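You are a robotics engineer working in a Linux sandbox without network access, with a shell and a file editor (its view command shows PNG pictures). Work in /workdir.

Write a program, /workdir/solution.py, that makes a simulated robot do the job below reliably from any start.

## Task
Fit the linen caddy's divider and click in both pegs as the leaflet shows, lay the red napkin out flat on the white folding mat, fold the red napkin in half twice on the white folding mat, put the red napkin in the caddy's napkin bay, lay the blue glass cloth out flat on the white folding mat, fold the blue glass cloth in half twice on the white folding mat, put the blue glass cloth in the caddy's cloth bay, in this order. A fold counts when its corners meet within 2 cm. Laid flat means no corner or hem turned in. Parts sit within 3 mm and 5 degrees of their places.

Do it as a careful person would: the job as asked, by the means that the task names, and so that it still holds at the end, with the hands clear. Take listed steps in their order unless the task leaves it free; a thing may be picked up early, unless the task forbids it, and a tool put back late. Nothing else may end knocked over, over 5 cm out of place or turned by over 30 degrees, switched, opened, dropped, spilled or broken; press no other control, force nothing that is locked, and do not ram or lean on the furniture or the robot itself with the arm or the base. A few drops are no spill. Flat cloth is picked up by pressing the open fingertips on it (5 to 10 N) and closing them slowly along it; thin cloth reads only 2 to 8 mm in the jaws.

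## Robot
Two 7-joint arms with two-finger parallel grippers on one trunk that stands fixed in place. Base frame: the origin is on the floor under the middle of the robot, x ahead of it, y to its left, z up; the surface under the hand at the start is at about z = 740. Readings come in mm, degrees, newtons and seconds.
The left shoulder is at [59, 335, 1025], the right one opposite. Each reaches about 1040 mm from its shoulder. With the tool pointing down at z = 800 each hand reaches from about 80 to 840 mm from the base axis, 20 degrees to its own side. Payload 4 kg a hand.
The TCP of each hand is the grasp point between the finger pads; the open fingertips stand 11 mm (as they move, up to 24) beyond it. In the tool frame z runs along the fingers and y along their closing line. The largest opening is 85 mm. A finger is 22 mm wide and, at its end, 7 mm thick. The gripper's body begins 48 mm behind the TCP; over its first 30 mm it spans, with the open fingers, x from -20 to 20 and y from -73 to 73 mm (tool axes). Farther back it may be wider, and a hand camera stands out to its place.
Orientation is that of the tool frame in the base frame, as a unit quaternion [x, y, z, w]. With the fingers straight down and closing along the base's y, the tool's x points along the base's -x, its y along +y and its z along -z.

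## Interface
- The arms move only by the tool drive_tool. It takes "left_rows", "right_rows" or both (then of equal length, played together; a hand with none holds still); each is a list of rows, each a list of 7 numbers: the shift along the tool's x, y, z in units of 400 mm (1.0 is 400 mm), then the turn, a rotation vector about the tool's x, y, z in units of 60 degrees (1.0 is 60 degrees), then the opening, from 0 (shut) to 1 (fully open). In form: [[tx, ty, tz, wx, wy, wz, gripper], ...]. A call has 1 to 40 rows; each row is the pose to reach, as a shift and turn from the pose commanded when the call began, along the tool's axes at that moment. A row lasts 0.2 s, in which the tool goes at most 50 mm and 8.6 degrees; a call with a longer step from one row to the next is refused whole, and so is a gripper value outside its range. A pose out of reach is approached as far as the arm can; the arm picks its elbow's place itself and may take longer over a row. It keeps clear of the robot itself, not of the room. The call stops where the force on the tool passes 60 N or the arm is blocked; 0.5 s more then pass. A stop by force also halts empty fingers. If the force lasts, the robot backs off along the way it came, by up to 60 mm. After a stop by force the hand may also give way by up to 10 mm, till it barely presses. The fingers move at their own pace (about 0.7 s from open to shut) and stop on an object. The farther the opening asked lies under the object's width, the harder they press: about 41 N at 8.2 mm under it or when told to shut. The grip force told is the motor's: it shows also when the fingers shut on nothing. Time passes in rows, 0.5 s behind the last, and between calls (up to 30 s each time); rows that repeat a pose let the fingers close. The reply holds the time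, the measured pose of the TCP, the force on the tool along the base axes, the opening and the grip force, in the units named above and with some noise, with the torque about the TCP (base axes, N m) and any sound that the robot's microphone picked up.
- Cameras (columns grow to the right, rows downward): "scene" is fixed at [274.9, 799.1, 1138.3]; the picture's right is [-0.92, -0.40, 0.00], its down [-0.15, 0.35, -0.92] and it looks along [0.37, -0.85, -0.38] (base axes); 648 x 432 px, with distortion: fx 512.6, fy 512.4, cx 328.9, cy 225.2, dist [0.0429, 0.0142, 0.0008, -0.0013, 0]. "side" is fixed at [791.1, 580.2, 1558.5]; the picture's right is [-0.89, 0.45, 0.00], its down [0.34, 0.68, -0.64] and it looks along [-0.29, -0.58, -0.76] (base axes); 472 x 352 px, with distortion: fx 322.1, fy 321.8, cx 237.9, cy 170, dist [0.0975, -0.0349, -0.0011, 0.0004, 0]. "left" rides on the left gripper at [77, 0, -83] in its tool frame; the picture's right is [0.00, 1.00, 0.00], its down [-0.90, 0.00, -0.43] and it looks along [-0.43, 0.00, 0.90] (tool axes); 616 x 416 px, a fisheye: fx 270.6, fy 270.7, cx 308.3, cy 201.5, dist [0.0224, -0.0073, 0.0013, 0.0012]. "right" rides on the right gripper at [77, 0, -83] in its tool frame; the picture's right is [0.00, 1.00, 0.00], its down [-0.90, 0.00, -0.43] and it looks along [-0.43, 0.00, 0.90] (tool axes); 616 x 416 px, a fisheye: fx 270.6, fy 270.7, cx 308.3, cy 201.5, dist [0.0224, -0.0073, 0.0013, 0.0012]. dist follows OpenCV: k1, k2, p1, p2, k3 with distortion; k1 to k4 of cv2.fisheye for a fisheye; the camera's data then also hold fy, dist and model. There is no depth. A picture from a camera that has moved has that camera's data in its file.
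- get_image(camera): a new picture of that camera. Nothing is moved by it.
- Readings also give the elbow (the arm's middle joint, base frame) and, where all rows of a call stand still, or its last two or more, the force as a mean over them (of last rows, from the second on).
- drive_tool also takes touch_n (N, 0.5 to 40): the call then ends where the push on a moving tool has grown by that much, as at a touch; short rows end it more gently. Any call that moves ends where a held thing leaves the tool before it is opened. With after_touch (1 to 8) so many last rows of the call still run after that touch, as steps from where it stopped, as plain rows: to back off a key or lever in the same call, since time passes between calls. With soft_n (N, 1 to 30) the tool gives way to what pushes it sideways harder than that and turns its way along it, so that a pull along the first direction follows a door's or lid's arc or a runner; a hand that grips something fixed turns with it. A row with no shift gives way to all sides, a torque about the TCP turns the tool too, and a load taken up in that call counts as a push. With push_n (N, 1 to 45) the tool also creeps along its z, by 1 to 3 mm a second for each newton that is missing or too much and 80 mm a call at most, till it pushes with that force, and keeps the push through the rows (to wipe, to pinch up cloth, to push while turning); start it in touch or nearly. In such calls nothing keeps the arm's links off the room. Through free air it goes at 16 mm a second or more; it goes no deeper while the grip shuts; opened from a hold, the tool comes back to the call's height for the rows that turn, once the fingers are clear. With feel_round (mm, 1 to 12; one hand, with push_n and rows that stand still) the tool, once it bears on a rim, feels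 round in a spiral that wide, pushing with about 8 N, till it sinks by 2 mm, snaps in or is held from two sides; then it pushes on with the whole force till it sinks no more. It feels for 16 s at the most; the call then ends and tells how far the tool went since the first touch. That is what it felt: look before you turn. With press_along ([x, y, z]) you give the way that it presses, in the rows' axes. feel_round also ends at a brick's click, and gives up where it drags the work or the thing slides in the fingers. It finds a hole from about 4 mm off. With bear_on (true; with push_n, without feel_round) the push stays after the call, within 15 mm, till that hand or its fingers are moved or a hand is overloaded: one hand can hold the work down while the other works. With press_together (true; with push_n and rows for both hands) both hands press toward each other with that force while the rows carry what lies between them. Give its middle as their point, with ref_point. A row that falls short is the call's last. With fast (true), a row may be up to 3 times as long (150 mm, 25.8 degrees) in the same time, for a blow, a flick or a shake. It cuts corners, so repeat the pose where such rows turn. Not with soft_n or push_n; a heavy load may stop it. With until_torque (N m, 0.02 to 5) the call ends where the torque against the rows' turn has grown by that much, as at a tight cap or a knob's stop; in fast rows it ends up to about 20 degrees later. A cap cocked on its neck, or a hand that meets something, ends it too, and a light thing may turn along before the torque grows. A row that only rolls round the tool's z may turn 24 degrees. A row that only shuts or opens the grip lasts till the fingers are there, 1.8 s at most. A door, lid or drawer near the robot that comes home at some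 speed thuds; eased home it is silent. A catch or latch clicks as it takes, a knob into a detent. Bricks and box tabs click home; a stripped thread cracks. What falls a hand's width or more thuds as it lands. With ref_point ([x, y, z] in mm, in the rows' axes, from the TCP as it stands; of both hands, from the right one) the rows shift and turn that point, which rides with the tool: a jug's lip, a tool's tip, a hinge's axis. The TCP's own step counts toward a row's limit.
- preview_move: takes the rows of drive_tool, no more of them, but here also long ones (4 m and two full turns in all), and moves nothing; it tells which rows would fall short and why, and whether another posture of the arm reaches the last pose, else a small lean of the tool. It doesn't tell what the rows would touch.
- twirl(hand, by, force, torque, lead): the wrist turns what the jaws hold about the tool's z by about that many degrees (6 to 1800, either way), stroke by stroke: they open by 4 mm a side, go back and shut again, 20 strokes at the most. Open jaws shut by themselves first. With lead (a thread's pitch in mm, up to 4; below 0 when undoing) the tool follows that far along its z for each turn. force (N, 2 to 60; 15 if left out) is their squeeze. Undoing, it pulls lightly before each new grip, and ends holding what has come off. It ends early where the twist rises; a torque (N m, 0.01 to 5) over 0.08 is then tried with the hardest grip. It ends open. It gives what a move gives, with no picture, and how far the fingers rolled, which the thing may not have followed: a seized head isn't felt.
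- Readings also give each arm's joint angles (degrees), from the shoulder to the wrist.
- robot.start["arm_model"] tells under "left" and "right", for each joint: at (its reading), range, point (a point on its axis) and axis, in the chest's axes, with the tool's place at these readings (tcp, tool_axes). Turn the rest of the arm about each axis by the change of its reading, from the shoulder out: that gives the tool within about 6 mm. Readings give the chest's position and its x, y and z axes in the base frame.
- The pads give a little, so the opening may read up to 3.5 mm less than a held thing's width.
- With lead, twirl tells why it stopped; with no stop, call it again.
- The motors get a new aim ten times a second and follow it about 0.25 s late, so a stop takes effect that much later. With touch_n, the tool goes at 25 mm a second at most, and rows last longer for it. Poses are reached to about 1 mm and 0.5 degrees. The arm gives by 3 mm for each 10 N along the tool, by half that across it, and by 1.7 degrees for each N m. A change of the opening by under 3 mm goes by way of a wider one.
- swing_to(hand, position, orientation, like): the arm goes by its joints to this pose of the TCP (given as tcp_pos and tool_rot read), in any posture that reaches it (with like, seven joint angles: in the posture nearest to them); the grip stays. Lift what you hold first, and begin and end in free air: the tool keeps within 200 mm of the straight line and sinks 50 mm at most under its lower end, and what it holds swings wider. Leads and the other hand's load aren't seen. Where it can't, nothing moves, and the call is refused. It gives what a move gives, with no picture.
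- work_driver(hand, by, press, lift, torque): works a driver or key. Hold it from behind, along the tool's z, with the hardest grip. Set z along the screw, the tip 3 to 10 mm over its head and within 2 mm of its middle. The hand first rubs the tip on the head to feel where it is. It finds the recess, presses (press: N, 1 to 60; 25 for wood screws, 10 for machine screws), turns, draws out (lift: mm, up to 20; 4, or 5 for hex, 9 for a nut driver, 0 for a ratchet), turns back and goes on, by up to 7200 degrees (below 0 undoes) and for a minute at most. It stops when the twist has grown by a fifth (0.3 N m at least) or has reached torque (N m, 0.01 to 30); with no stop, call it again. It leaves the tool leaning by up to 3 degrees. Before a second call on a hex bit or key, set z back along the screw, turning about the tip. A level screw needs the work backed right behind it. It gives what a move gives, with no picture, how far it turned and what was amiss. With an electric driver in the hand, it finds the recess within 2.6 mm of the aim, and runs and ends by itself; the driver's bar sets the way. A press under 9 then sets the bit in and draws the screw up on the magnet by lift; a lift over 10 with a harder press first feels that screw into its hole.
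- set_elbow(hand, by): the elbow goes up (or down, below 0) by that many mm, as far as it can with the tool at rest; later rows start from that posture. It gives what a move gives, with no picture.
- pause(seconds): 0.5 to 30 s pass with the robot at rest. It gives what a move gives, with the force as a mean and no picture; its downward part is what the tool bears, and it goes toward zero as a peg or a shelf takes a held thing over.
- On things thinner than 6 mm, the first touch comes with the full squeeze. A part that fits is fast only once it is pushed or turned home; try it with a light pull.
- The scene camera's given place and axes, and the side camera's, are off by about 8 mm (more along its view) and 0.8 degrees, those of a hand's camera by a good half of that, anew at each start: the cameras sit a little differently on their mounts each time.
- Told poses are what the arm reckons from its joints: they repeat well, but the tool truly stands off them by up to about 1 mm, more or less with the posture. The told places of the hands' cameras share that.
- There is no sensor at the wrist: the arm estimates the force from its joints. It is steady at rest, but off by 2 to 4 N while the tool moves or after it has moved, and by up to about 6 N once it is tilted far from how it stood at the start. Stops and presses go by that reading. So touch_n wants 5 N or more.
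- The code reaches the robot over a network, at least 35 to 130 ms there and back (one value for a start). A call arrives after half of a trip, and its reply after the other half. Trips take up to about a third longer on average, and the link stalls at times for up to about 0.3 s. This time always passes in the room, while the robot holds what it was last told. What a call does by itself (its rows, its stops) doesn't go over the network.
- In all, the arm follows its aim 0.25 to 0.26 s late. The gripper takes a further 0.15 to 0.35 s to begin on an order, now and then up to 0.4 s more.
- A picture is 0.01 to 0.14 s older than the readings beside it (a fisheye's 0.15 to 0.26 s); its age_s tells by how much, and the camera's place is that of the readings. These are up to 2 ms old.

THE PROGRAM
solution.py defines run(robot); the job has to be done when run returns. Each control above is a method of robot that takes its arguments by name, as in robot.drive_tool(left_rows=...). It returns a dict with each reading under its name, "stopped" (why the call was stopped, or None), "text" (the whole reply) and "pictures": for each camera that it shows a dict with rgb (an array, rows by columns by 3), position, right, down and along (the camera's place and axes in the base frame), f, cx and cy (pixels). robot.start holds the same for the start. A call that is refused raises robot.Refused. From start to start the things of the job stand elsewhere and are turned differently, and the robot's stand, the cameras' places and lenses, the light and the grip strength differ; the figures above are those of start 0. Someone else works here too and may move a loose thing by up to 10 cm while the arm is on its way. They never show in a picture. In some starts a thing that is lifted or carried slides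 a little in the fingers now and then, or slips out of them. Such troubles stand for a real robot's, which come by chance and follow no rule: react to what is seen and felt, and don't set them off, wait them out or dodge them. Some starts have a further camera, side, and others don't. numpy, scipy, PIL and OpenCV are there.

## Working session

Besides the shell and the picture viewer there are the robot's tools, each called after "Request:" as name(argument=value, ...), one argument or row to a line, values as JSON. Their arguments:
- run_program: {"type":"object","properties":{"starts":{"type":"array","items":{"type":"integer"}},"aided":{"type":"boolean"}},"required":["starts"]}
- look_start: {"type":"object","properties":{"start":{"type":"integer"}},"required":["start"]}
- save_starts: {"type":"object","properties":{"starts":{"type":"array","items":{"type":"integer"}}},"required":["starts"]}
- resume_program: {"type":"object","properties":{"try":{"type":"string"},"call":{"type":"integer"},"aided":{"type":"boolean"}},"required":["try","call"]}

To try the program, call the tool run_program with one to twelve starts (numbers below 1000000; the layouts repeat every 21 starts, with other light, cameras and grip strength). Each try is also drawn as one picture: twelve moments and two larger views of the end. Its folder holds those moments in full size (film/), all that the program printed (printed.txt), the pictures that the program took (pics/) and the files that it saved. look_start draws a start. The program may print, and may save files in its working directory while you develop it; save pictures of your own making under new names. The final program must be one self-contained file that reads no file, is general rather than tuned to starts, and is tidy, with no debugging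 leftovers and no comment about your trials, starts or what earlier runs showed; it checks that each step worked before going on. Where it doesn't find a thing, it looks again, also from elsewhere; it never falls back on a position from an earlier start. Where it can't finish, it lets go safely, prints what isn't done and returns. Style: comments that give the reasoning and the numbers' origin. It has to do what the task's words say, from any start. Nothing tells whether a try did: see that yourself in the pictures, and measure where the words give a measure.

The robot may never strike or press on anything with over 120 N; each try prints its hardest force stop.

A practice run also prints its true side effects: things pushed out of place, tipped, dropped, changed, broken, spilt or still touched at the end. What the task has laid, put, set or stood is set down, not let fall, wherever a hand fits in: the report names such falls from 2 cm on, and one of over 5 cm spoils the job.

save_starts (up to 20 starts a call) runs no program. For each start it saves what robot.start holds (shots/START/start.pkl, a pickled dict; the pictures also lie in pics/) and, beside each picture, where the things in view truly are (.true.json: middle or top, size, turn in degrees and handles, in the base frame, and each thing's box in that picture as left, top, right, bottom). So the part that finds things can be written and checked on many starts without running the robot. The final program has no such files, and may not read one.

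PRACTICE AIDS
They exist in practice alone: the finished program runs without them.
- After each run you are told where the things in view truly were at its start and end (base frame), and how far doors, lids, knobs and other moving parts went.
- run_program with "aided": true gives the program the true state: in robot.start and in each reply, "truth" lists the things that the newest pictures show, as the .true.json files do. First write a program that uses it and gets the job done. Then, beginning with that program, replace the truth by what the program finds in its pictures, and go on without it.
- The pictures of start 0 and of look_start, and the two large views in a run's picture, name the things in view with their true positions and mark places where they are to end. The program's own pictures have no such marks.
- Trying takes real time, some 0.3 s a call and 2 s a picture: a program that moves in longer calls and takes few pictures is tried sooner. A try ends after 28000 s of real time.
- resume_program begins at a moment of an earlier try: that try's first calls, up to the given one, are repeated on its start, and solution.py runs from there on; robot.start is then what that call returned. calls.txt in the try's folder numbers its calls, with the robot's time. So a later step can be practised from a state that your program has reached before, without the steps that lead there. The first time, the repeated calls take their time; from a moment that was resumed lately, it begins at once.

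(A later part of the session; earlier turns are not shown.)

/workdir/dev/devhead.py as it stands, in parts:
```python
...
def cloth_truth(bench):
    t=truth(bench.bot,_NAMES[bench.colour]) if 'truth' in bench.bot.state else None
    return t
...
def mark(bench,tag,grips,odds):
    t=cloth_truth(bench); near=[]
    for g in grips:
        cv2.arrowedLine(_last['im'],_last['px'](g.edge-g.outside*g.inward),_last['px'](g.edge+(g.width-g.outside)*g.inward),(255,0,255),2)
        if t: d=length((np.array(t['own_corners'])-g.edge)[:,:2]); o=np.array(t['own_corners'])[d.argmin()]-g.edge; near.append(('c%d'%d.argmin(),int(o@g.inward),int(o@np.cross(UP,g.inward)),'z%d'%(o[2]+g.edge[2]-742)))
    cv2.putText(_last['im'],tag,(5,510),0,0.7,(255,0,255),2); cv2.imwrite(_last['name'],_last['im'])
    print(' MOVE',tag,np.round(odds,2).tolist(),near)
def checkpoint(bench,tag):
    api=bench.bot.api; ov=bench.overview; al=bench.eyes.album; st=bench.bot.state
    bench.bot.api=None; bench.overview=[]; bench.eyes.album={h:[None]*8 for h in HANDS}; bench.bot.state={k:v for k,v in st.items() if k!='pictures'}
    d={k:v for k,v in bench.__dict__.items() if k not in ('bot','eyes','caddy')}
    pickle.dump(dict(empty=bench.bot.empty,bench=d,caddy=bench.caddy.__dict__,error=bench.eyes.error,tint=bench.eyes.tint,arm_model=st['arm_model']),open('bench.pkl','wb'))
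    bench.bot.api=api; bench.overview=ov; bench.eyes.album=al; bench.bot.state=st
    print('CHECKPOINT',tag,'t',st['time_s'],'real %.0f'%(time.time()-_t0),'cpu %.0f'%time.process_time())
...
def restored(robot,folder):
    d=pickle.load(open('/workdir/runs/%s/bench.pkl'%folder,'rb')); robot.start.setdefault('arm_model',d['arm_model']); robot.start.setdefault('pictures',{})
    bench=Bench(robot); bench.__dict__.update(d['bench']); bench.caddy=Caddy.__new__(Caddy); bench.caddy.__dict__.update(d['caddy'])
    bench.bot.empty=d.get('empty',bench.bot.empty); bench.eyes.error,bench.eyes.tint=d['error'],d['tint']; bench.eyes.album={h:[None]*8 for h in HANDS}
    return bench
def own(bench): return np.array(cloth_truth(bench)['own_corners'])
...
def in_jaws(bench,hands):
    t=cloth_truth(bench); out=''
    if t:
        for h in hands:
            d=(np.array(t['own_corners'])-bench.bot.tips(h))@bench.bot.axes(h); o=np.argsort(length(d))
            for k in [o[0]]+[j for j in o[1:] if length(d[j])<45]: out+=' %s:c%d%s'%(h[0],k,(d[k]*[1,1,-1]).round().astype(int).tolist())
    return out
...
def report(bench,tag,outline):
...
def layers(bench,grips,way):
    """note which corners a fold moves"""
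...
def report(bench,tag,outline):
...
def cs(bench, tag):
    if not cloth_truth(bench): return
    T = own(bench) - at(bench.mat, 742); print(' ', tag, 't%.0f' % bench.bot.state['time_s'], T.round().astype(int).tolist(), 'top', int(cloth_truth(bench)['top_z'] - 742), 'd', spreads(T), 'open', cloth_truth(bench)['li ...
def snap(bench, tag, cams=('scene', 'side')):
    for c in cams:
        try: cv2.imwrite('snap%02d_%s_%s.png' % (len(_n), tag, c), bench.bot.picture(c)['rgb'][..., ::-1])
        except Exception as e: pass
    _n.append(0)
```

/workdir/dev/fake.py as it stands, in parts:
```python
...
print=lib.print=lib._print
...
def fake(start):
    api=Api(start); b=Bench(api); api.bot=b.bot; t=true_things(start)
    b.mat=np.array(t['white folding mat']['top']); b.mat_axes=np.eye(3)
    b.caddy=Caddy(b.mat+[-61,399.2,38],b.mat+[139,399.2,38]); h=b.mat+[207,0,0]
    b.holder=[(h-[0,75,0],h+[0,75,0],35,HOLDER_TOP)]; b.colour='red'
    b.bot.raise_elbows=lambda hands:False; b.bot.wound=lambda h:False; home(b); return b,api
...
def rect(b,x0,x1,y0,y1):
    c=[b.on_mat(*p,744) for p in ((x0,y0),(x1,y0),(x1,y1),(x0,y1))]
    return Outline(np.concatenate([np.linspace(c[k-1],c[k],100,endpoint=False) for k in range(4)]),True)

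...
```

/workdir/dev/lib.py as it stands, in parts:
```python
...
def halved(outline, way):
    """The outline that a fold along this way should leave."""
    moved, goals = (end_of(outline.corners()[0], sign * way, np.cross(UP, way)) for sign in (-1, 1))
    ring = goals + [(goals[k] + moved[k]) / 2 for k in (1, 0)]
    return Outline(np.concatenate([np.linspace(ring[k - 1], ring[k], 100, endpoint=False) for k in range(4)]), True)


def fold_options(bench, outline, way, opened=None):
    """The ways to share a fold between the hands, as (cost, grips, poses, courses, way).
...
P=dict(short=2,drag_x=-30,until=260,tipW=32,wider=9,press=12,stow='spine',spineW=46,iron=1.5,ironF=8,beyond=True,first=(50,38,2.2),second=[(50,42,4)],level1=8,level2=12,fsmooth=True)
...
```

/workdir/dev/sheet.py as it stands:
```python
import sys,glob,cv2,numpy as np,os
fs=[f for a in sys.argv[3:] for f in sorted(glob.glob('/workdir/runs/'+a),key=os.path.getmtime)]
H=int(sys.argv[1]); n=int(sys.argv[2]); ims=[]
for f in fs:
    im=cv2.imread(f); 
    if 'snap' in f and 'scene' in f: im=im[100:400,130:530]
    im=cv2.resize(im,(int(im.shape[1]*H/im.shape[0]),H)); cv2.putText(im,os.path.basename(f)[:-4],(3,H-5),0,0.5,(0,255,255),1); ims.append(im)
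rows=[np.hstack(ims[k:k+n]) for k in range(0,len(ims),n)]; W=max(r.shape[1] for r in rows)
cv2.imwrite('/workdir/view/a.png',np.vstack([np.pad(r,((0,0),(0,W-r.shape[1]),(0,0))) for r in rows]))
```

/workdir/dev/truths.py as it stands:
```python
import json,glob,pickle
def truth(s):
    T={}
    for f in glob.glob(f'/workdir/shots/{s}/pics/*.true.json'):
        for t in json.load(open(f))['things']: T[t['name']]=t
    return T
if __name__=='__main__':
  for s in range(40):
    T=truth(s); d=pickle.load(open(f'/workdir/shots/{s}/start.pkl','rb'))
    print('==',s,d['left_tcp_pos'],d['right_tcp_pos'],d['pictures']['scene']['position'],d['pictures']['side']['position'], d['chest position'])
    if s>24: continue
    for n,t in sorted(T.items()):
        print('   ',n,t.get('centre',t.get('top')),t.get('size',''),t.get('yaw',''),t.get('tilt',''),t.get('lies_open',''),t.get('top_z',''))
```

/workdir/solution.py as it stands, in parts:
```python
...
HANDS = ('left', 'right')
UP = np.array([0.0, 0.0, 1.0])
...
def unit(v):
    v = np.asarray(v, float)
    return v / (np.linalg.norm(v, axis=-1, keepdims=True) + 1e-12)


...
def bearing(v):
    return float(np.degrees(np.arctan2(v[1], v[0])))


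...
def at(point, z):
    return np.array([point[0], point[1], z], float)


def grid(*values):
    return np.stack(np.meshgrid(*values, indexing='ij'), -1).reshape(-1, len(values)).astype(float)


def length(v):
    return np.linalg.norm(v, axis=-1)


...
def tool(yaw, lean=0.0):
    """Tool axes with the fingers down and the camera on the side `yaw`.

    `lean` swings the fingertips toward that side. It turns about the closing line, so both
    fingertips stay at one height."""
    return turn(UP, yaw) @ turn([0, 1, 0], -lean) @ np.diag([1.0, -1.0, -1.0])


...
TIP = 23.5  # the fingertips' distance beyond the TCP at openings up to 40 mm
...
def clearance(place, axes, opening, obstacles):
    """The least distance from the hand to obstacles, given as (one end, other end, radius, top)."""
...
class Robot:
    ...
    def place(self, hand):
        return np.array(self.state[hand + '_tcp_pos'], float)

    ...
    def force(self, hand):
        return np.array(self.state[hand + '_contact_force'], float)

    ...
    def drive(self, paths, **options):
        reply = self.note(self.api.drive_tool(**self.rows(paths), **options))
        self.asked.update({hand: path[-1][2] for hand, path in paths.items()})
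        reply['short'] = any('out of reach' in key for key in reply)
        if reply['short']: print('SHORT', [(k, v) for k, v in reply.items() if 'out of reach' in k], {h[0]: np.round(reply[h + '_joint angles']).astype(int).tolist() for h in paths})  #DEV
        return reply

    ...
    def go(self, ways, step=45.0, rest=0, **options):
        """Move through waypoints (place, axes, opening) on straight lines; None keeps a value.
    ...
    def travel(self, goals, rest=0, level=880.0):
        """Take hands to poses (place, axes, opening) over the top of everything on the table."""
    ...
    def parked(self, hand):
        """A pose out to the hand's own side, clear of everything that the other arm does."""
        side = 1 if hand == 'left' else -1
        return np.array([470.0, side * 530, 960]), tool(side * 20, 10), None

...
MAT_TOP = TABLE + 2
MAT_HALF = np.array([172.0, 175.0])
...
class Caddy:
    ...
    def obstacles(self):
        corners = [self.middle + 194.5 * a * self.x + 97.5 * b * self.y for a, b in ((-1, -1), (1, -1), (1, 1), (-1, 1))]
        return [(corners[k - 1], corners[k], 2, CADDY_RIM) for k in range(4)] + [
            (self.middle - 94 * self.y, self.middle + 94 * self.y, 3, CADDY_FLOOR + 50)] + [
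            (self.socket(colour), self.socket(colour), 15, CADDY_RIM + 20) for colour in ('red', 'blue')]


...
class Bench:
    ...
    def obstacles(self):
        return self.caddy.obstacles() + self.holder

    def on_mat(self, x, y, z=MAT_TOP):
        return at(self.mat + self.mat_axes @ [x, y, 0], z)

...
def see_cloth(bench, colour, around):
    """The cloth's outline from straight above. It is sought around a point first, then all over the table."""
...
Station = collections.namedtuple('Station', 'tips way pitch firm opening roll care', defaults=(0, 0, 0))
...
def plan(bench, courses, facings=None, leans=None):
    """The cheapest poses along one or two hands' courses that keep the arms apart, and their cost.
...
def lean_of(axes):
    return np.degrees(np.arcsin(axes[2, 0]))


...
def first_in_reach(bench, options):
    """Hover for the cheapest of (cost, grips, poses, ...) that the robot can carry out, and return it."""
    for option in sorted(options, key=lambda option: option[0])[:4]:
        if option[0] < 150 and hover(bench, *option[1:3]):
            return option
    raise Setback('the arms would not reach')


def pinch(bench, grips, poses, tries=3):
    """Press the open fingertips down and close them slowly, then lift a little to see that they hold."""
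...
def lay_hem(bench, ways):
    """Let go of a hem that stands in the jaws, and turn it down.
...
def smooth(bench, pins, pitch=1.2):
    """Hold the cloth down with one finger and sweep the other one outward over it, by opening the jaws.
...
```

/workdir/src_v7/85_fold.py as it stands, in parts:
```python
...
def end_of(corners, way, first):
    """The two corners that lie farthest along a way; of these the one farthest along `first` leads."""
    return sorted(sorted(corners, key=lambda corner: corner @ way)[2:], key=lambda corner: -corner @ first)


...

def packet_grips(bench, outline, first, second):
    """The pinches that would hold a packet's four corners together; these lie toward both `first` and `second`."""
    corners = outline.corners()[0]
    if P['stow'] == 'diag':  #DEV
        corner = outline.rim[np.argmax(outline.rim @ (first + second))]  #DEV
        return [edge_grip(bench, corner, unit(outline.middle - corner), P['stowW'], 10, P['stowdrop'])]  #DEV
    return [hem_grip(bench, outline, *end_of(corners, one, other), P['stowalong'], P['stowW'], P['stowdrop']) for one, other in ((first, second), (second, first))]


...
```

```bash
cd /workdir && cat > dev/t14.py <<'EOF'
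from fake import *
P.update(first=(52,38,2.2),second=[(46,42,3.6),(16,42,3.6)],level1=6,level2=10,short=2)
for s in (0,1,3,4,5,8,10,11,13,14,16,17,19):
    b,api=fake(s); o=rect(b,-147,147,-147,147); X,Y=np.eye(3)[:2]; out=''
    for n,w1,w2 in (('+x,-y',X,-Y),('-x,-y',-X,-Y),('-y,+x',-Y,X),('-y,-x',-Y,-X),('+x,+y',X,Y),('-x,+y',-X,Y),('+y,+x',Y,X),('+y,-x',Y,-X)):
        c1=min(q[0] for q in fold_options(b,o,w1)); q=min(fold_options(b,halved(o,w1),w2,w1),key=lambda q:q[0])
        out+=' | %s %3.0f %3.0f'%(n,min(c1,999),min(q[0],999))
    print(s,b.mat[:2].round(),out)
EOF
cd dev && python3 t14.py
```

```text
0 [498. -35.]  | +x,-y  18  29 | -x,-y   4  33 | -y,+x  30  60 | -y,-x  30  15 | +x,+y  18  20 | -x,+y   4  22 | +y,+x  11  44 | +y,-x  11  16
1 [ 398. -135.]  | +x,-y 131  30 | -x,-y  14  26 | -y,+x   2 339 | -y,-x   2  34 | +x,+y 131  11 | -x,+y  14  13 | +y,+x   1 303 | +y,-x   1  34
3 [448. -35.]  | +x,-y  58  23 | -x,-y   8  23 | -y,+x   3 141 | -y,-x   3  21 | +x,+y  58  17 | -x,+y   8  18 | +y,+x   2 123 | +y,-x   2  23
4 [ 498. -135.]  | +x,-y  48  32 | -x,-y   4  22 | -y,+x  14  85 | -y,-x  14  20 | +x,+y  48  16 | -x,+y   4  18 | +y,+x  12  39 | +y,-x  12  25
5 [ 548. -185.]  | +x,-y  39  31 | -x,-y  64  35 | -y,+x  33  71 | -y,-x  33  37 | +x,+y  39  57 | -x,+y  64 107 | +y,+x  99  40 | +y,-x  99  71
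8 [498. -85.]  | +x,-y  28  53 | -x,-y   3  36 | -y,+x  10  68 | -y,-x  10  16 | +x,+y  28  16 | -x,+y   3  19 | +y,+x  14  40 | +y,-x  14  19
10 [598. -85.]  | +x,-y   7  97 | -x,-y  87  68 | -y,+x  58  20 | -y,-x  58  52 | +x,+y   7  33 | -x,+y  87  40 | +y,+x  41  24 | +y,-x  41 113
11 [598. -35.]  | +x,-y   6 247 | -x,-y  51  86 | -y,+x 167  17 | -y,-x 167  48 | +x,+y   6  39 | -x,+y  51  47 | +y,+x  84  17 | +y,-x  84  80
13 [ 448. -135.]  | +x,-y  78  29 | -x,-y   6  22 | -y,+x   5 173 | -y,-x   5  24 | +x,+y  78  14 | -x,+y   6  15 | +y,+x   5 114 | +y,-x   5  28
14 [548. -35.]  | +x,-y   5  79 | -x,-y   3  57 | -y,+x  65  37 | -y,-x  65  14 | +x,+y   5  26 | -x,+y   3  28 | +y,+x  23  29 | +y,-x  23  15
16 [447.  15.]  | +x,-y  50  17 | -x,-y   8  22 | -y,+x   2 127 | -y,-x   2  24 | +x,+y  50  21 | -x,+y   8  22 | +y,+x   2 135 | +y,-x   2  22
17 [ 547. -135.]  | +x,-y  24  45 | -x,-y  26  27 | -y,+x  24  56 | -y,-x  24  27 | +x,+y  24  22 | -x,+y  26  30 | +y,+x  22  35 | +y,-x  22  33
19 [448. -85.]  | +x,-y  68  36 | -x,-y   6  33 | -y,+x   5 154 | -y,-x   5  20 | +x,+y  68  15 | -x,+y   6  16 | +y,+x   5  87 | +y,-x   5  25
```

```bash
cd /workdir && cp -r src src_v8 && python3 - <<'EOF'
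s=open('src/85_fold.py').read()
keep=s[:s.index('def packet_grips')]
open('src/85_fold.py','w').write(keep.rstrip()+'\n')
EOF
cat > src/78_touch.py <<'EOF'


# ---------------------------------------------------------------- fingertip work

LAYER = 1.2  # by so much each layer of cloth lifts a fingertip that presses with 6 N
FACE = grid(np.arange(-11, 12, 2), np.arange(-7, 8, 2), TIP)  # the end of the shut fingers, in the tool frame


def share_out(bench, regions, way):
    """Who works on each region (a list of points) with shut fingertips, and with which tool axes.

    Returns turns, each {hand: (index of the region, axes)}. Two hands work at once where they can."""
    def best(shares):
        cost, poses = min((plan(bench, {h: [Station(regions[k], closing, 0, 0.6, 6, 0, 0.01)] for h, k in shares.items()})
                           for closing in (way, np.cross(UP, way))), key=lambda option: option[0])
        return cost, poses and {h: (k, poses[h][0][1]) for h, k in shares.items()}

    singles = [min((best({h: k}) for h in HANDS), key=lambda option: option[0]) for k in range(len(regions))]
    options = [(sum(cost for cost, _ in singles) + 25, [turn for _, turn in singles])]
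    for order in itertools.permutations(range(2)) if len(regions) == 2 else ():
        if (regions[order[0]][0] - regions[order[1]][0])[1] > -60:
            cost, together = best(dict(zip(HANDS, order)))
            options.append((cost, [together]))
    return min(options, key=lambda option: option[0])[1]


def touching(point, axes, inwards=()):
    """The TCP's place at which the shut fingertips stand on a point, or reach just up to it along some ways."""
    face = FACE @ axes.T
    low = face[face[:, 2] < face[:, 2].min() + LAYER / 2]
    reach = sum(inward * ((low - low.mean(0)) @ inward).max() for inward in inwards)
    return point - at(low.mean(0) + reach, face[:, 2].min())


def approach(bench, poses):
    """Bring shut fingertips 25 mm over where they will touch; a hand without work is parked."""
    bot = bench.bot
    above = {h: (place + 25 * UP, axes, 0) for h, (place, axes) in poses.items()}
    if all(length(bot.place(h) - above[h][0]) < 110 and np.abs(bot.axes(h) - above[h][1]).max() < 0.1 for h in above):
        bot.go({h: [(at(bot.place(h), above[h][0][2]), None, 0), above[h]] for h in above}, step=30)
    else:
        bot.travel({h: above.get(h) or bot.parked(h) for h in HANDS}, level=850, rest=1)


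def lift_off(bench, hands):
    """The first millimetres go slowly: they take off the push, and with it the arm's sideways strain."""
    bot = bench.bot
    bot.drive({h: [(bot.place(h) + rise * UP, bot.axes(h), 0) for rise in (2, 4, 12, 28)] for h in hands})


def nudge(bench, shifts, way):
    """Press a fingertip on the cloth at each point and slide it by its shift.

    The pads grip cloth better than the mat does, and the mat better than cloth, so only the top layer follows."""
    bot = bench.bot
    for turn in share_out(bench, [[point, point + shift] for point, shift in shifts], way):
        poses = {h: (touching(shifts[k][0], axes), axes) for h, (k, axes) in turn.items()}
        approach(bench, poses)
        count = 2 + int(max(length(shifts[k][1]) for k, _ in turn.values()) / 4)
        before = own_or_none(bench)  #DEV
        bot.drive({h: [(poses[h][0] + 7 * UP + share * shifts[k][1], axes, 0) for share in np.r_[[0] * 5, np.linspace(0, 1, count), 1]]
                   for h, (k, axes) in turn.items()}, push_n=P['nudgeF'])
        lift_off(bench, turn)
        moved(bench, before, [shifts[k][1] for k, _ in turn.values()])  #DEV


def feel(bench, regions, way, searches):
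    """Run a search in each region and return their results.

    A search is a generator: it yields the arguments of touching() and is sent the height felt there."""
    bot, results = bench.bot, [None] * len(searches)
    for turn in share_out(bench, regions, way):
        asked = {h: next(searches[k]) for h, (k, _) in turn.items()}
        while asked:
            poses = {h: (touching(point, turn[h][1], inwards), turn[h][1]) for h, (point, inwards) in asked.items()}
            approach(bench, poses)
            bot.drive({h: [(place + rise * UP, axes, 0) for rise in [14] + [8] * 7] for h, (place, axes) in poses.items()}, push_n=6)
            heights = {h: bot.place(h)[2] - poses[h][0][2] for h in poses}
            felt(bench, asked, heights)  #DEV
            for hand, height in heights.items():
                try:
                    asked[hand] = searches[turn[hand][0]].send(height)
                except StopIteration as end:
                    results[turn[hand][0]] = end.value
                    del asked[hand]
            if len(asked) < len(poses):
                lift_off(bench, poses)
    return results
EOF
cat >> dev/devhead.py <<'EOF'
def own_or_none(bench): return own(bench) if cloth_truth(bench) else None
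def moved(bench, before, shifts):
    if before is not None: print('   nudged', [s[:2].round().astype(int).tolist() for s in shifts], '->', (own(bench) - before).round().astype(int).tolist())
def felt(bench, asked, heights):
    T = own_or_none(bench); out = ''
    for h, (point, inwards) in asked.items():
        out += ' | %s %.1f F%.0f' % (h[0], heights[h], bench.bot.force(h)[2])
        if T is not None and len(inwards): out += ' %s' % [int(min((point - c) @ n for n in inwards)) for c in T if length((c - point)[:2]) < 90]
    print('   felt', out)
P.update(nudgeF=5)
EOF
cat > dev/f3.py <<'EOF'
TRUE_SIDES = {'red': np.array([298.0, 298.0]), 'blue': np.array([277.0, 311.0])}
def true_up(bench, colour, outline):
    """Draw the corners of the flat cloth to those of a rectangle in the middle of the mat."""
    for _ in range(4):
        corners = outline.corners()[0]
        local = (corners - bench.mat) @ bench.mat_axes
        half = min((TRUE_SIDES[colour][::order] / 2 for order in (1, -1)), key=lambda half: np.abs(np.abs(local[:, :2]).mean(0) - half).sum())
        shifts = np.array([bench.on_mat(*(np.sign(p[:2]) * half - [0, 3]), corner[2]) - corner for p, corner in zip(local, corners)])
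        shifts -= shifts.mean(0) * min(1, 6 / length(shifts.mean(0)))
        outward = unit(corners - corners.mean(0)); need = 0.5 * length(shifts) + (shifts * outward).sum(1)
        print('true_up', shifts[:, :2].round().astype(int).tolist()); cs(bench, 'truth')
        if length(shifts).max() < 6: break
        nudge(bench, [(at(corners[k] - 45 * outward[k], MAT_TOP), shifts[k]) for k in np.argsort(-need)[:2]], bench.mat_axes[:, 0])
        outline = see_cloth(bench, colour, bench.mat)
    return outline
def stack_corner(outline, goal, ways):
    """Where the outline's two edges near a corner would meet."""
    corner = goal
    for _ in range(2):
        local = (outline.rim - corner) @ np.transpose(ways)
        corner = corner + sum(way * max(local[(np.abs(local[:, 1 - k] + 21) < 11) & (np.abs(local[:, k]) < 70), k], default=0) for k, way in enumerate(ways))
    return at(corner, MAT_TOP)
def bare_spot(bench, outline, corner):
    spots = corner + grid(np.arange(-120, 121, 6), np.arange(-120, 121, 6), 0); rim = outline.rim[:, :2].astype(np.float32)
    spots = spots[(np.abs((spots - bench.mat) @ bench.mat_axes)[:, :2] < MAT_HALF - 1).all(1) & (clearance(spots + TIP * UP, tool(0), 20, bench.obstacles()) > 4)]
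    return next(spot for spot in sorted(spots, key=lambda spot: length(spot - corner)) if cv2.pointPolygonTest(rim, spot[:2].tolist(), True) < -17)
def shortfalls(corner, ways, layers, bare):
    zero = yield bare, []
    found = []
    for way, other in (ways, ways[::-1]):
        for depth in (5, 11, 17, 24, 32):
            if (yield corner - depth * way - 22 * other, [-way]) - zero > (layers - 0.45) * LAYER: break
        found.append(depth - 4)
    tip = (yield corner - (found[0] + 10) * ways[0] - (found[1] + 10) * ways[1], -np.array(ways)) - zero
    return np.array(found), tip / LAYER
def align(bench, colour, goals, layers):
    """goals: list of (corner of the bottom layer, its two outward ways)"""
    for attempt in range(P['rounds']):
        outline = see_cloth(bench, colour, bench.mat); report(bench, 'ONCE' if layers == 2 else 'TWICE', outline)
        corners = [stack_corner(outline, *goal) for goal in goals]; bares = [bare_spot(bench, outline, c) for c in corners]
        found = feel(bench, [[c - 10 * sum(ways), bare, c - 35 * sum(ways)] for c, (_, ways), bare in zip(corners, goals, bares)], goals[0][1][0],
                     [shortfalls(c, ways, layers, bare) for c, (_, ways), bare in zip(corners, goals, bares)])
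        shifts = []
        for corner, (goal, ways), (short, tip) in zip(corners, goals, found):
            over = np.array(ways) @ (corner - goal); outer = over > short / 2
            shift = np.where(outer, -short, short) * (short > 3)
            print('  over', over.round(), 'short', short, 'tip %.1f' % tip, 'shift', shift)
            shifts.append((corner - (28 + short * ~outer) @ np.array(ways), shift @ np.array(ways)))
        if max(length(shift) for _, shift in shifts) < 5: break
        nudge(bench, shifts, goals[0][1][0])
    else:
        outline = see_cloth(bench, colour, bench.mat); report(bench, 'ONCE' if layers == 2 else 'TWICE', outline)
    return outline
def fold(bench, options):
    bot = bench.bot
    print('  fold options', [(np.round(o[0]).item(), ''.join(h[0] for h in o[1]), round(bearing(o[4]))) for o in sorted(options, key=lambda o: o[0])[:4]])  #DEV
    _, grips, poses, courses, way = first_in_reach(bench, options)
    mark(bench, 'fold', list(grips.values()), [g.sweep for g in grips.values()])  #DEV
    layers(bench, grips, way)  #DEV
    pinch(bench, grips, poses)
    bot.go({h: poses[h][1:] for h in grips}, step=25, rest=1)
    print('  over pitch %s lean %s' % ([round(np.degrees(np.arcsin(-bot.axes(h)[:, 2] @ courses[h][-1].way))) for h in grips], [round(lean_of(bot.axes(h))) for h in grips]), in_jaws(bench, grips))  #DEV
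    SNAP and snap(bench, 'over', ('scene',))
    lay_hem(bench, {h: course[-1].way for h, course in courses.items()}); cs(bench, 'laid')
    return way
def fold_up(bench, colour, outline):
    x, y = bench.mat_axes.T[:2]
    outline = true_up(bench, colour, outline)
    plans = []
    for w1, w2 in ((x, -y), (-x, -y), (-y, x), (-y, -x), (x, y), (y, x)):
        later = min(o[0] for o in fold_options(bench, halved(outline, w1), w2, w1)) + 40 * (w1 @ y > 0.5 or w2 @ y > 0.5) + P['prefer'] * abs(w1 @ y)
        plans.append((min(o[0] for o in fold_options(bench, outline, w1)) + later, w1, w2))
    _, w1, w2 = min(plans, key=lambda p: p[0]); across = np.cross(UP, w1)
    goals = [(c, (w1, s * across)) for c, s in zip(end_of(outline.corners()[0], w1, across), (1, -1))]
    goals = [(stack_corner(outline, *g), g[1]) for g in goals]
    fold(bench, fold_options(bench, outline, w1))
    if P['sm1']: smooth(bench, [(c - 62 * unit(sum(ways)), unit(sum(ways))) for c, ways in goals], 2); cs(bench, 'smoothed')
    outline = align(bench, colour, goals, 2); checkpoint(bench, 'once')
    goal = (stack_corner(outline, end_of(outline.corners()[0], w2, w1)[0], (w2, w1)), (w2, w1))
    fold(bench, fold_options(bench, outline, w2, w1))
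    if P['sm2']:
        see = see_cloth(bench, colour, bench.mat); report(bench, 'TWICE', see)
        smooth(bench, [(goal[0] - 62 * unit(w1 + w2), unit(w1 + w2))], 4); cs(bench, 'smoothed')
    outline = align(bench, colour, [goal], 4)
    return outline, w1, w2
SNAP = True
P.update(first=(52,38,2.2),second=[(48,42,3.6),(16,42,3.6)],level1=6,level2=10,short=2,rounds=3,sm1=1,sm2=1,prefer=0)
EOF
cat > dev/e53.py <<'EOF'
def run(robot):
    bench = restored(robot, '050_start1504'); bench.colour = 'blue'
    outline = see_cloth(bench, 'blue', bench.mat); cs(bench, 'flat')
    fold_up(bench, 'blue', outline); snap(bench, 'end', ('scene',))
EOF
cat > dev/x2.sh <<'EOF'
#!/bin/bash
cd /workdir; cat "$@" > /tmp/exp.py; dev/mk.sh /tmp/exp.py
EOF
chmod +x dev/x2.sh; dev/x2.sh dev/f3.py dev/e53.py; python3 -m pyflakes solution.py 2>/dev/null | head
```

```text
(no output)
```

Request:
resume_program(
  try="050_start1504",
  call=72,
  aided=true,
)

```text
start 1504: the program crashed; ended at 353 s after 68 calls; force stops 0; side effects: none; picture: runs/065_start1504/film.png
truly, at the start (base frame, mm): caddy divider middle [687.0, -114.0, 779.0], turned -94.0 degrees; red marker peg middle [701.0, -278.0, 754.0], turned -161.0 degrees; blue marker peg middle [741.0, -220.0, 754.0], turned 173.0 degrees; red napkin middle [398.0, -428.0, 759.0], its own corners [[420.0, -440.0, 741.0], [323.0, -348.0, 741.0], [317.0, -392.0, 741.0], [392.0, -476.0, 741.0]], 25% lying open; white folding mat top [448.0, -135.0, 742.0], turned 90.0 degrees; caddy's napkin bay top [389.0, 153.0, 744.0], turned 90.0 degrees; blue glass cloth middle [541.0, -562.0, 762.0], its own corners [[471.0, -561.0, 743.0], [511.0, -624.0, 741.0], [593.0, -614.0, 741.0], [527.0, -540.0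, 741.0]], 23% lying open; caddy's cloth bay top [585.0, 153.0, 744.0], turned 90.0 degrees; linen caddy middle [487.0, 166.0, 760.0], turned 0.0 degrees; parts holder middle [670.0, -112.0, 754.0], turned -94.0 degrees
truly, at the end (base frame, mm): caddy divider middle [687.0, -114.0, 779.0], turned -94.0 degrees; red marker peg middle [701.0, -278.0, 754.0], turned -161.0 degrees; blue marker peg middle [741.0, -220.0, 754.0], turned 173.0 degrees; red napkin middle [398.0, -428.0, 759.0], its own corners [[420.0, -440.0, 741.0], [322.0, -348.0, 741.0], [317.0, -392.0, 741.0], [392.0, -476.0, 741.0]], 26% lying open; white folding mat top [448.0, -135.0, 742.0], turned 90.0 degrees; caddy's napkin bay top [389.0, 153.0, 744.0], turned 90.0 degrees; blue glass cloth middle [437.0, -239.0, 751.0], its own corners [[315.0, -290.0, 743.0], [594.0, -290.0, 743.0], [466.0, -339.0, 741.0], [310.0, -288.0, 752.0]], 35% lying open; caddy's cloth bay top [585.0, 153.0, 744.0], turned 90.0 degrees; parts holder middle [670.0, -112.0, 754.0], turned -94.0 degrees; leaflet middle [885.0, -145.0, 873.0], turned -89.0 degrees
truly, parts that move: brown mailer right inner wall turns from 90 (shut) to 0 (open) degrees: 0 at the start, 0 to 0 on the way, 0 at the end; brown mailer right wall top turns from 90 (shut) to 0 (open) degrees: 0 at the start, 0 to 0 on the way, 0 at the end; brown mailer right outer wall turns from 90 (shut) to 0 (open) degrees: -0 at the start, -0 to -0 on the way, -0 at the end; brown mailer right back ear turns from 90 (shut) to 0 (open) degrees: 0 at the start, 0 to 0 on the way, 0 at the end; brown mailer right lid wing turns from 90 (shut) to 0 (open) degrees: 0 at the start, 0 to 0 on the way, 0 at the end; brown mailer right front ear turns from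 90 (shut) to 0 (open) degrees: -0 at the start, -0 to -0 on the way, -0 at the end
Traceback (most recent call last):
  File "solution.py", line 2160, in run
    fold_up(bench, 'blue', outline); snap(bench, 'end', ('scene',))
    ~~~~~~~^^^^^^^^^^^^^^^^^^^^^^^^
  File "solution.py", line 2147, in fold_up
    outline = align(bench, colour, goals, 2); checkpoint(bench, 'once')
  File "solution.py", line 2110, in align
    found = feel(bench, [[c - 10 * sum(ways), bare, c - 35 * sum(ways)] for c, (_, ways), bare in zip(corners, goals, bares)], goals[0][1][0],
  File "solution.py", line 1558, in feel
    approach(bench, poses)
    ~~~~~~~~^^^^^^^^^^^^^^
  File "solution.py", line 1524, in approach
    bot.travel({h: above.get(h) or bot.parked(h) for h in HANDS}, level=850, rest=1)
    ~~~~~~~~~~^^^^^^^^^^^^^^^^^^^^^^^^^^^^^^^^^^^^^^^^^^^^^^^^^^^^^^^^^^^^^^^^^^^^^^
  File "solution.py", line 444, in travel
    raise Setback('the %s arm finds no way' % hand)
<run_path>.Setback: the left arm finds no way
```

```bash
cd /workdir; d=$(ls -d runs/* | tail -1); grep -v -E 'TRUTH|CHECKP|q hover' $d/log.txt | cut -c1-220; python3 dev/sheet.py 330 5 "$(basename $d)/look0[2-9].jpg" "$(basename $d)/look1*.jpg" "$(basename $d)/snap*"
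```

```text
LOOK 1 blue area 1.02 box [280.1 318.5] whole True
  flat t179 [[-128, -166, 2], [148, -153, 1], [146, 159, 2], [-132, 145, 1]] top 7 d [276, 312, 278, 311, 425, 408] open 0.99
true_up [[-7, 8], [-9, 2], [0, -10], [0, -2]]
  truth t179 [[-128, -166, 2], [148, -153, 1], [146, 159, 2], [-132, 145, 1]] top 7 d [276, 312, 278, 311, 425, 408] open 0.99
   nudged [[-7, 8], [0, -10]] -> [[-2, 4, 0], [-1, -4, 0], [0, -5, 1], [-1, 4, 0]]
LOOK 2 blue area 1.02 box [280.3 316.3] whole True
true_up [[-4, 3], [-8, -2], [0, -4], [1, 2]]
  truth t195 [[-130, -162, 2], [147, -157, 1], [146, 154, 3], [-133, 149, 1]] top 6 d [277, 311, 279, 311, 419, 414] open 1.0
   nudged [[-4, 3], [-8, -2]] -> [[-5, 1, -1], [-3, 0, 0], [0, 0, 0], [-1, 1, 0]]
LOOK 3 blue area 1.03 box [282.5 316.5] whole True
true_up [[-2, 3], [-3, -2], [3, -4], [1, 4]]
  truth t209 [[-135, -161, 1], [144, -157, 1], [146, 154, 3], [-134, 150, 1]] top 5 d [279, 311, 280, 311, 422, 414] open 1.0
  fold options [(13.0, 'rl', -90), (119.0, 'lr', -90)]
 MOVE fold [38, 38] [('c2', -2, 54, 'z3'), ('c3', 2, -55, 'z1')]
  pinched [('r', 'W38', 'lean-3', 0.0), ('l', 'W38', 'lean4', 1.6)]  r:c2[36, -27, 11] l:c3[-20, -2, 39]
  pinched [('r', 'W47', 'lean-3', 2.5)]  r:c2[30, 3, 20]
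  over pitch [-3, -3] lean [-4, 4]  r:c2[27, 15, 7] l:c3[-14, 11, 28]
  room {'right': 24, 'left': 24}
  laid t251 [[-134, -156, 1], [145, -152, 1], [116, -165, 1], [-121, -164, 6]] top 18 d [279, 31, 237, 16, 250, 266] open 0.52
  smoothed -12 [('r', 'lean0', 'z1.0', 71.3, [-2.0, 1.0, 10.0])] 
  smoothed -12 [('l', 'lean0', 'z-4.3', 71.9, [2.0, 5.0, 9.0])] 
  smoothed t275 [[-134, -156, 1], [145, -151, 1], [106, -192, -1], [-155, -176, 1]] top 43 d [279, 56, 261, 29, 242, 301] open 0.46
  (left the tool, going on)
LOOK 4 blue area 0.39 box [158.2 308.2] whole True
ONCE t=283 sides [158, 308, 158, 308] l(ahead -35 in -36 z 5/1) r(ahead 46 in 133 z -1/1) top 51
   felt  | l 2.1 F1 | r 1.2 F5
   felt  | l 0.3 F0 [8, -26] | r 2.4 F6 [8]
   felt  | l 0.2 F6 [14, -20] | r 2.5 F6 [14]
   felt  | l 0.3 F6 [20, -14] | r 2.6 F7 [20]
   felt  | l 0.2 F7 [27, -6] | r 2.5 F5 [26]
   felt  | l 1.6 F6 [35, 1] | r 2.4 F6 [33]
   felt  | l 0.5 F7 [-25, 7] | r 2.5 F6 [5]
   felt  | l 0.3 F6 [-19, 14] | r 2.5 F6 [11]
   felt  | l 0.4 F6 [-13, 20] | r 2.6 F7 [17]
   felt  | l 0.6 F2 [-6, 27] | r 2.7 F7 [24]
   felt  | l 0.4 F6 [1, 35] | r 3.0 F6 [32]
   felt  | l 2.0 F5 [7, 6] | r 3.3 F7 [38]
  over [-7. -1.] short [28 28] tip 1.7 shift [28 28]
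  over [-5. 34.] short [28 28] tip -0.1 shift [ 28 -28]
   nudged [[28, -28], [28, -28]] -> [[1, 1, 0], [2, -7, 0], [7, -8, 0], [30, -32, 3]]
LOOK 5 blue area 0.34 box [151.3 279.2] whole True
ONCE t=346 sides [159, 279, 151, 267] l(ahead -2 in -5 z 10/1) r(ahead 49 in 128 z -1/1) top 47
SHORT [('left hand out of reach, approached as far as the arm can', 'row 21 (row 21: the arm would meet the other arm; short by 14.0 mm and 0.0 degrees)')] {'l': [68, 60, 0, 44, 0, 76, -69], 'r': [1, 43, -4, 81, 3, 56, -
travel: a pose is out of reach
swing refused it found no way there; nothing moved
```

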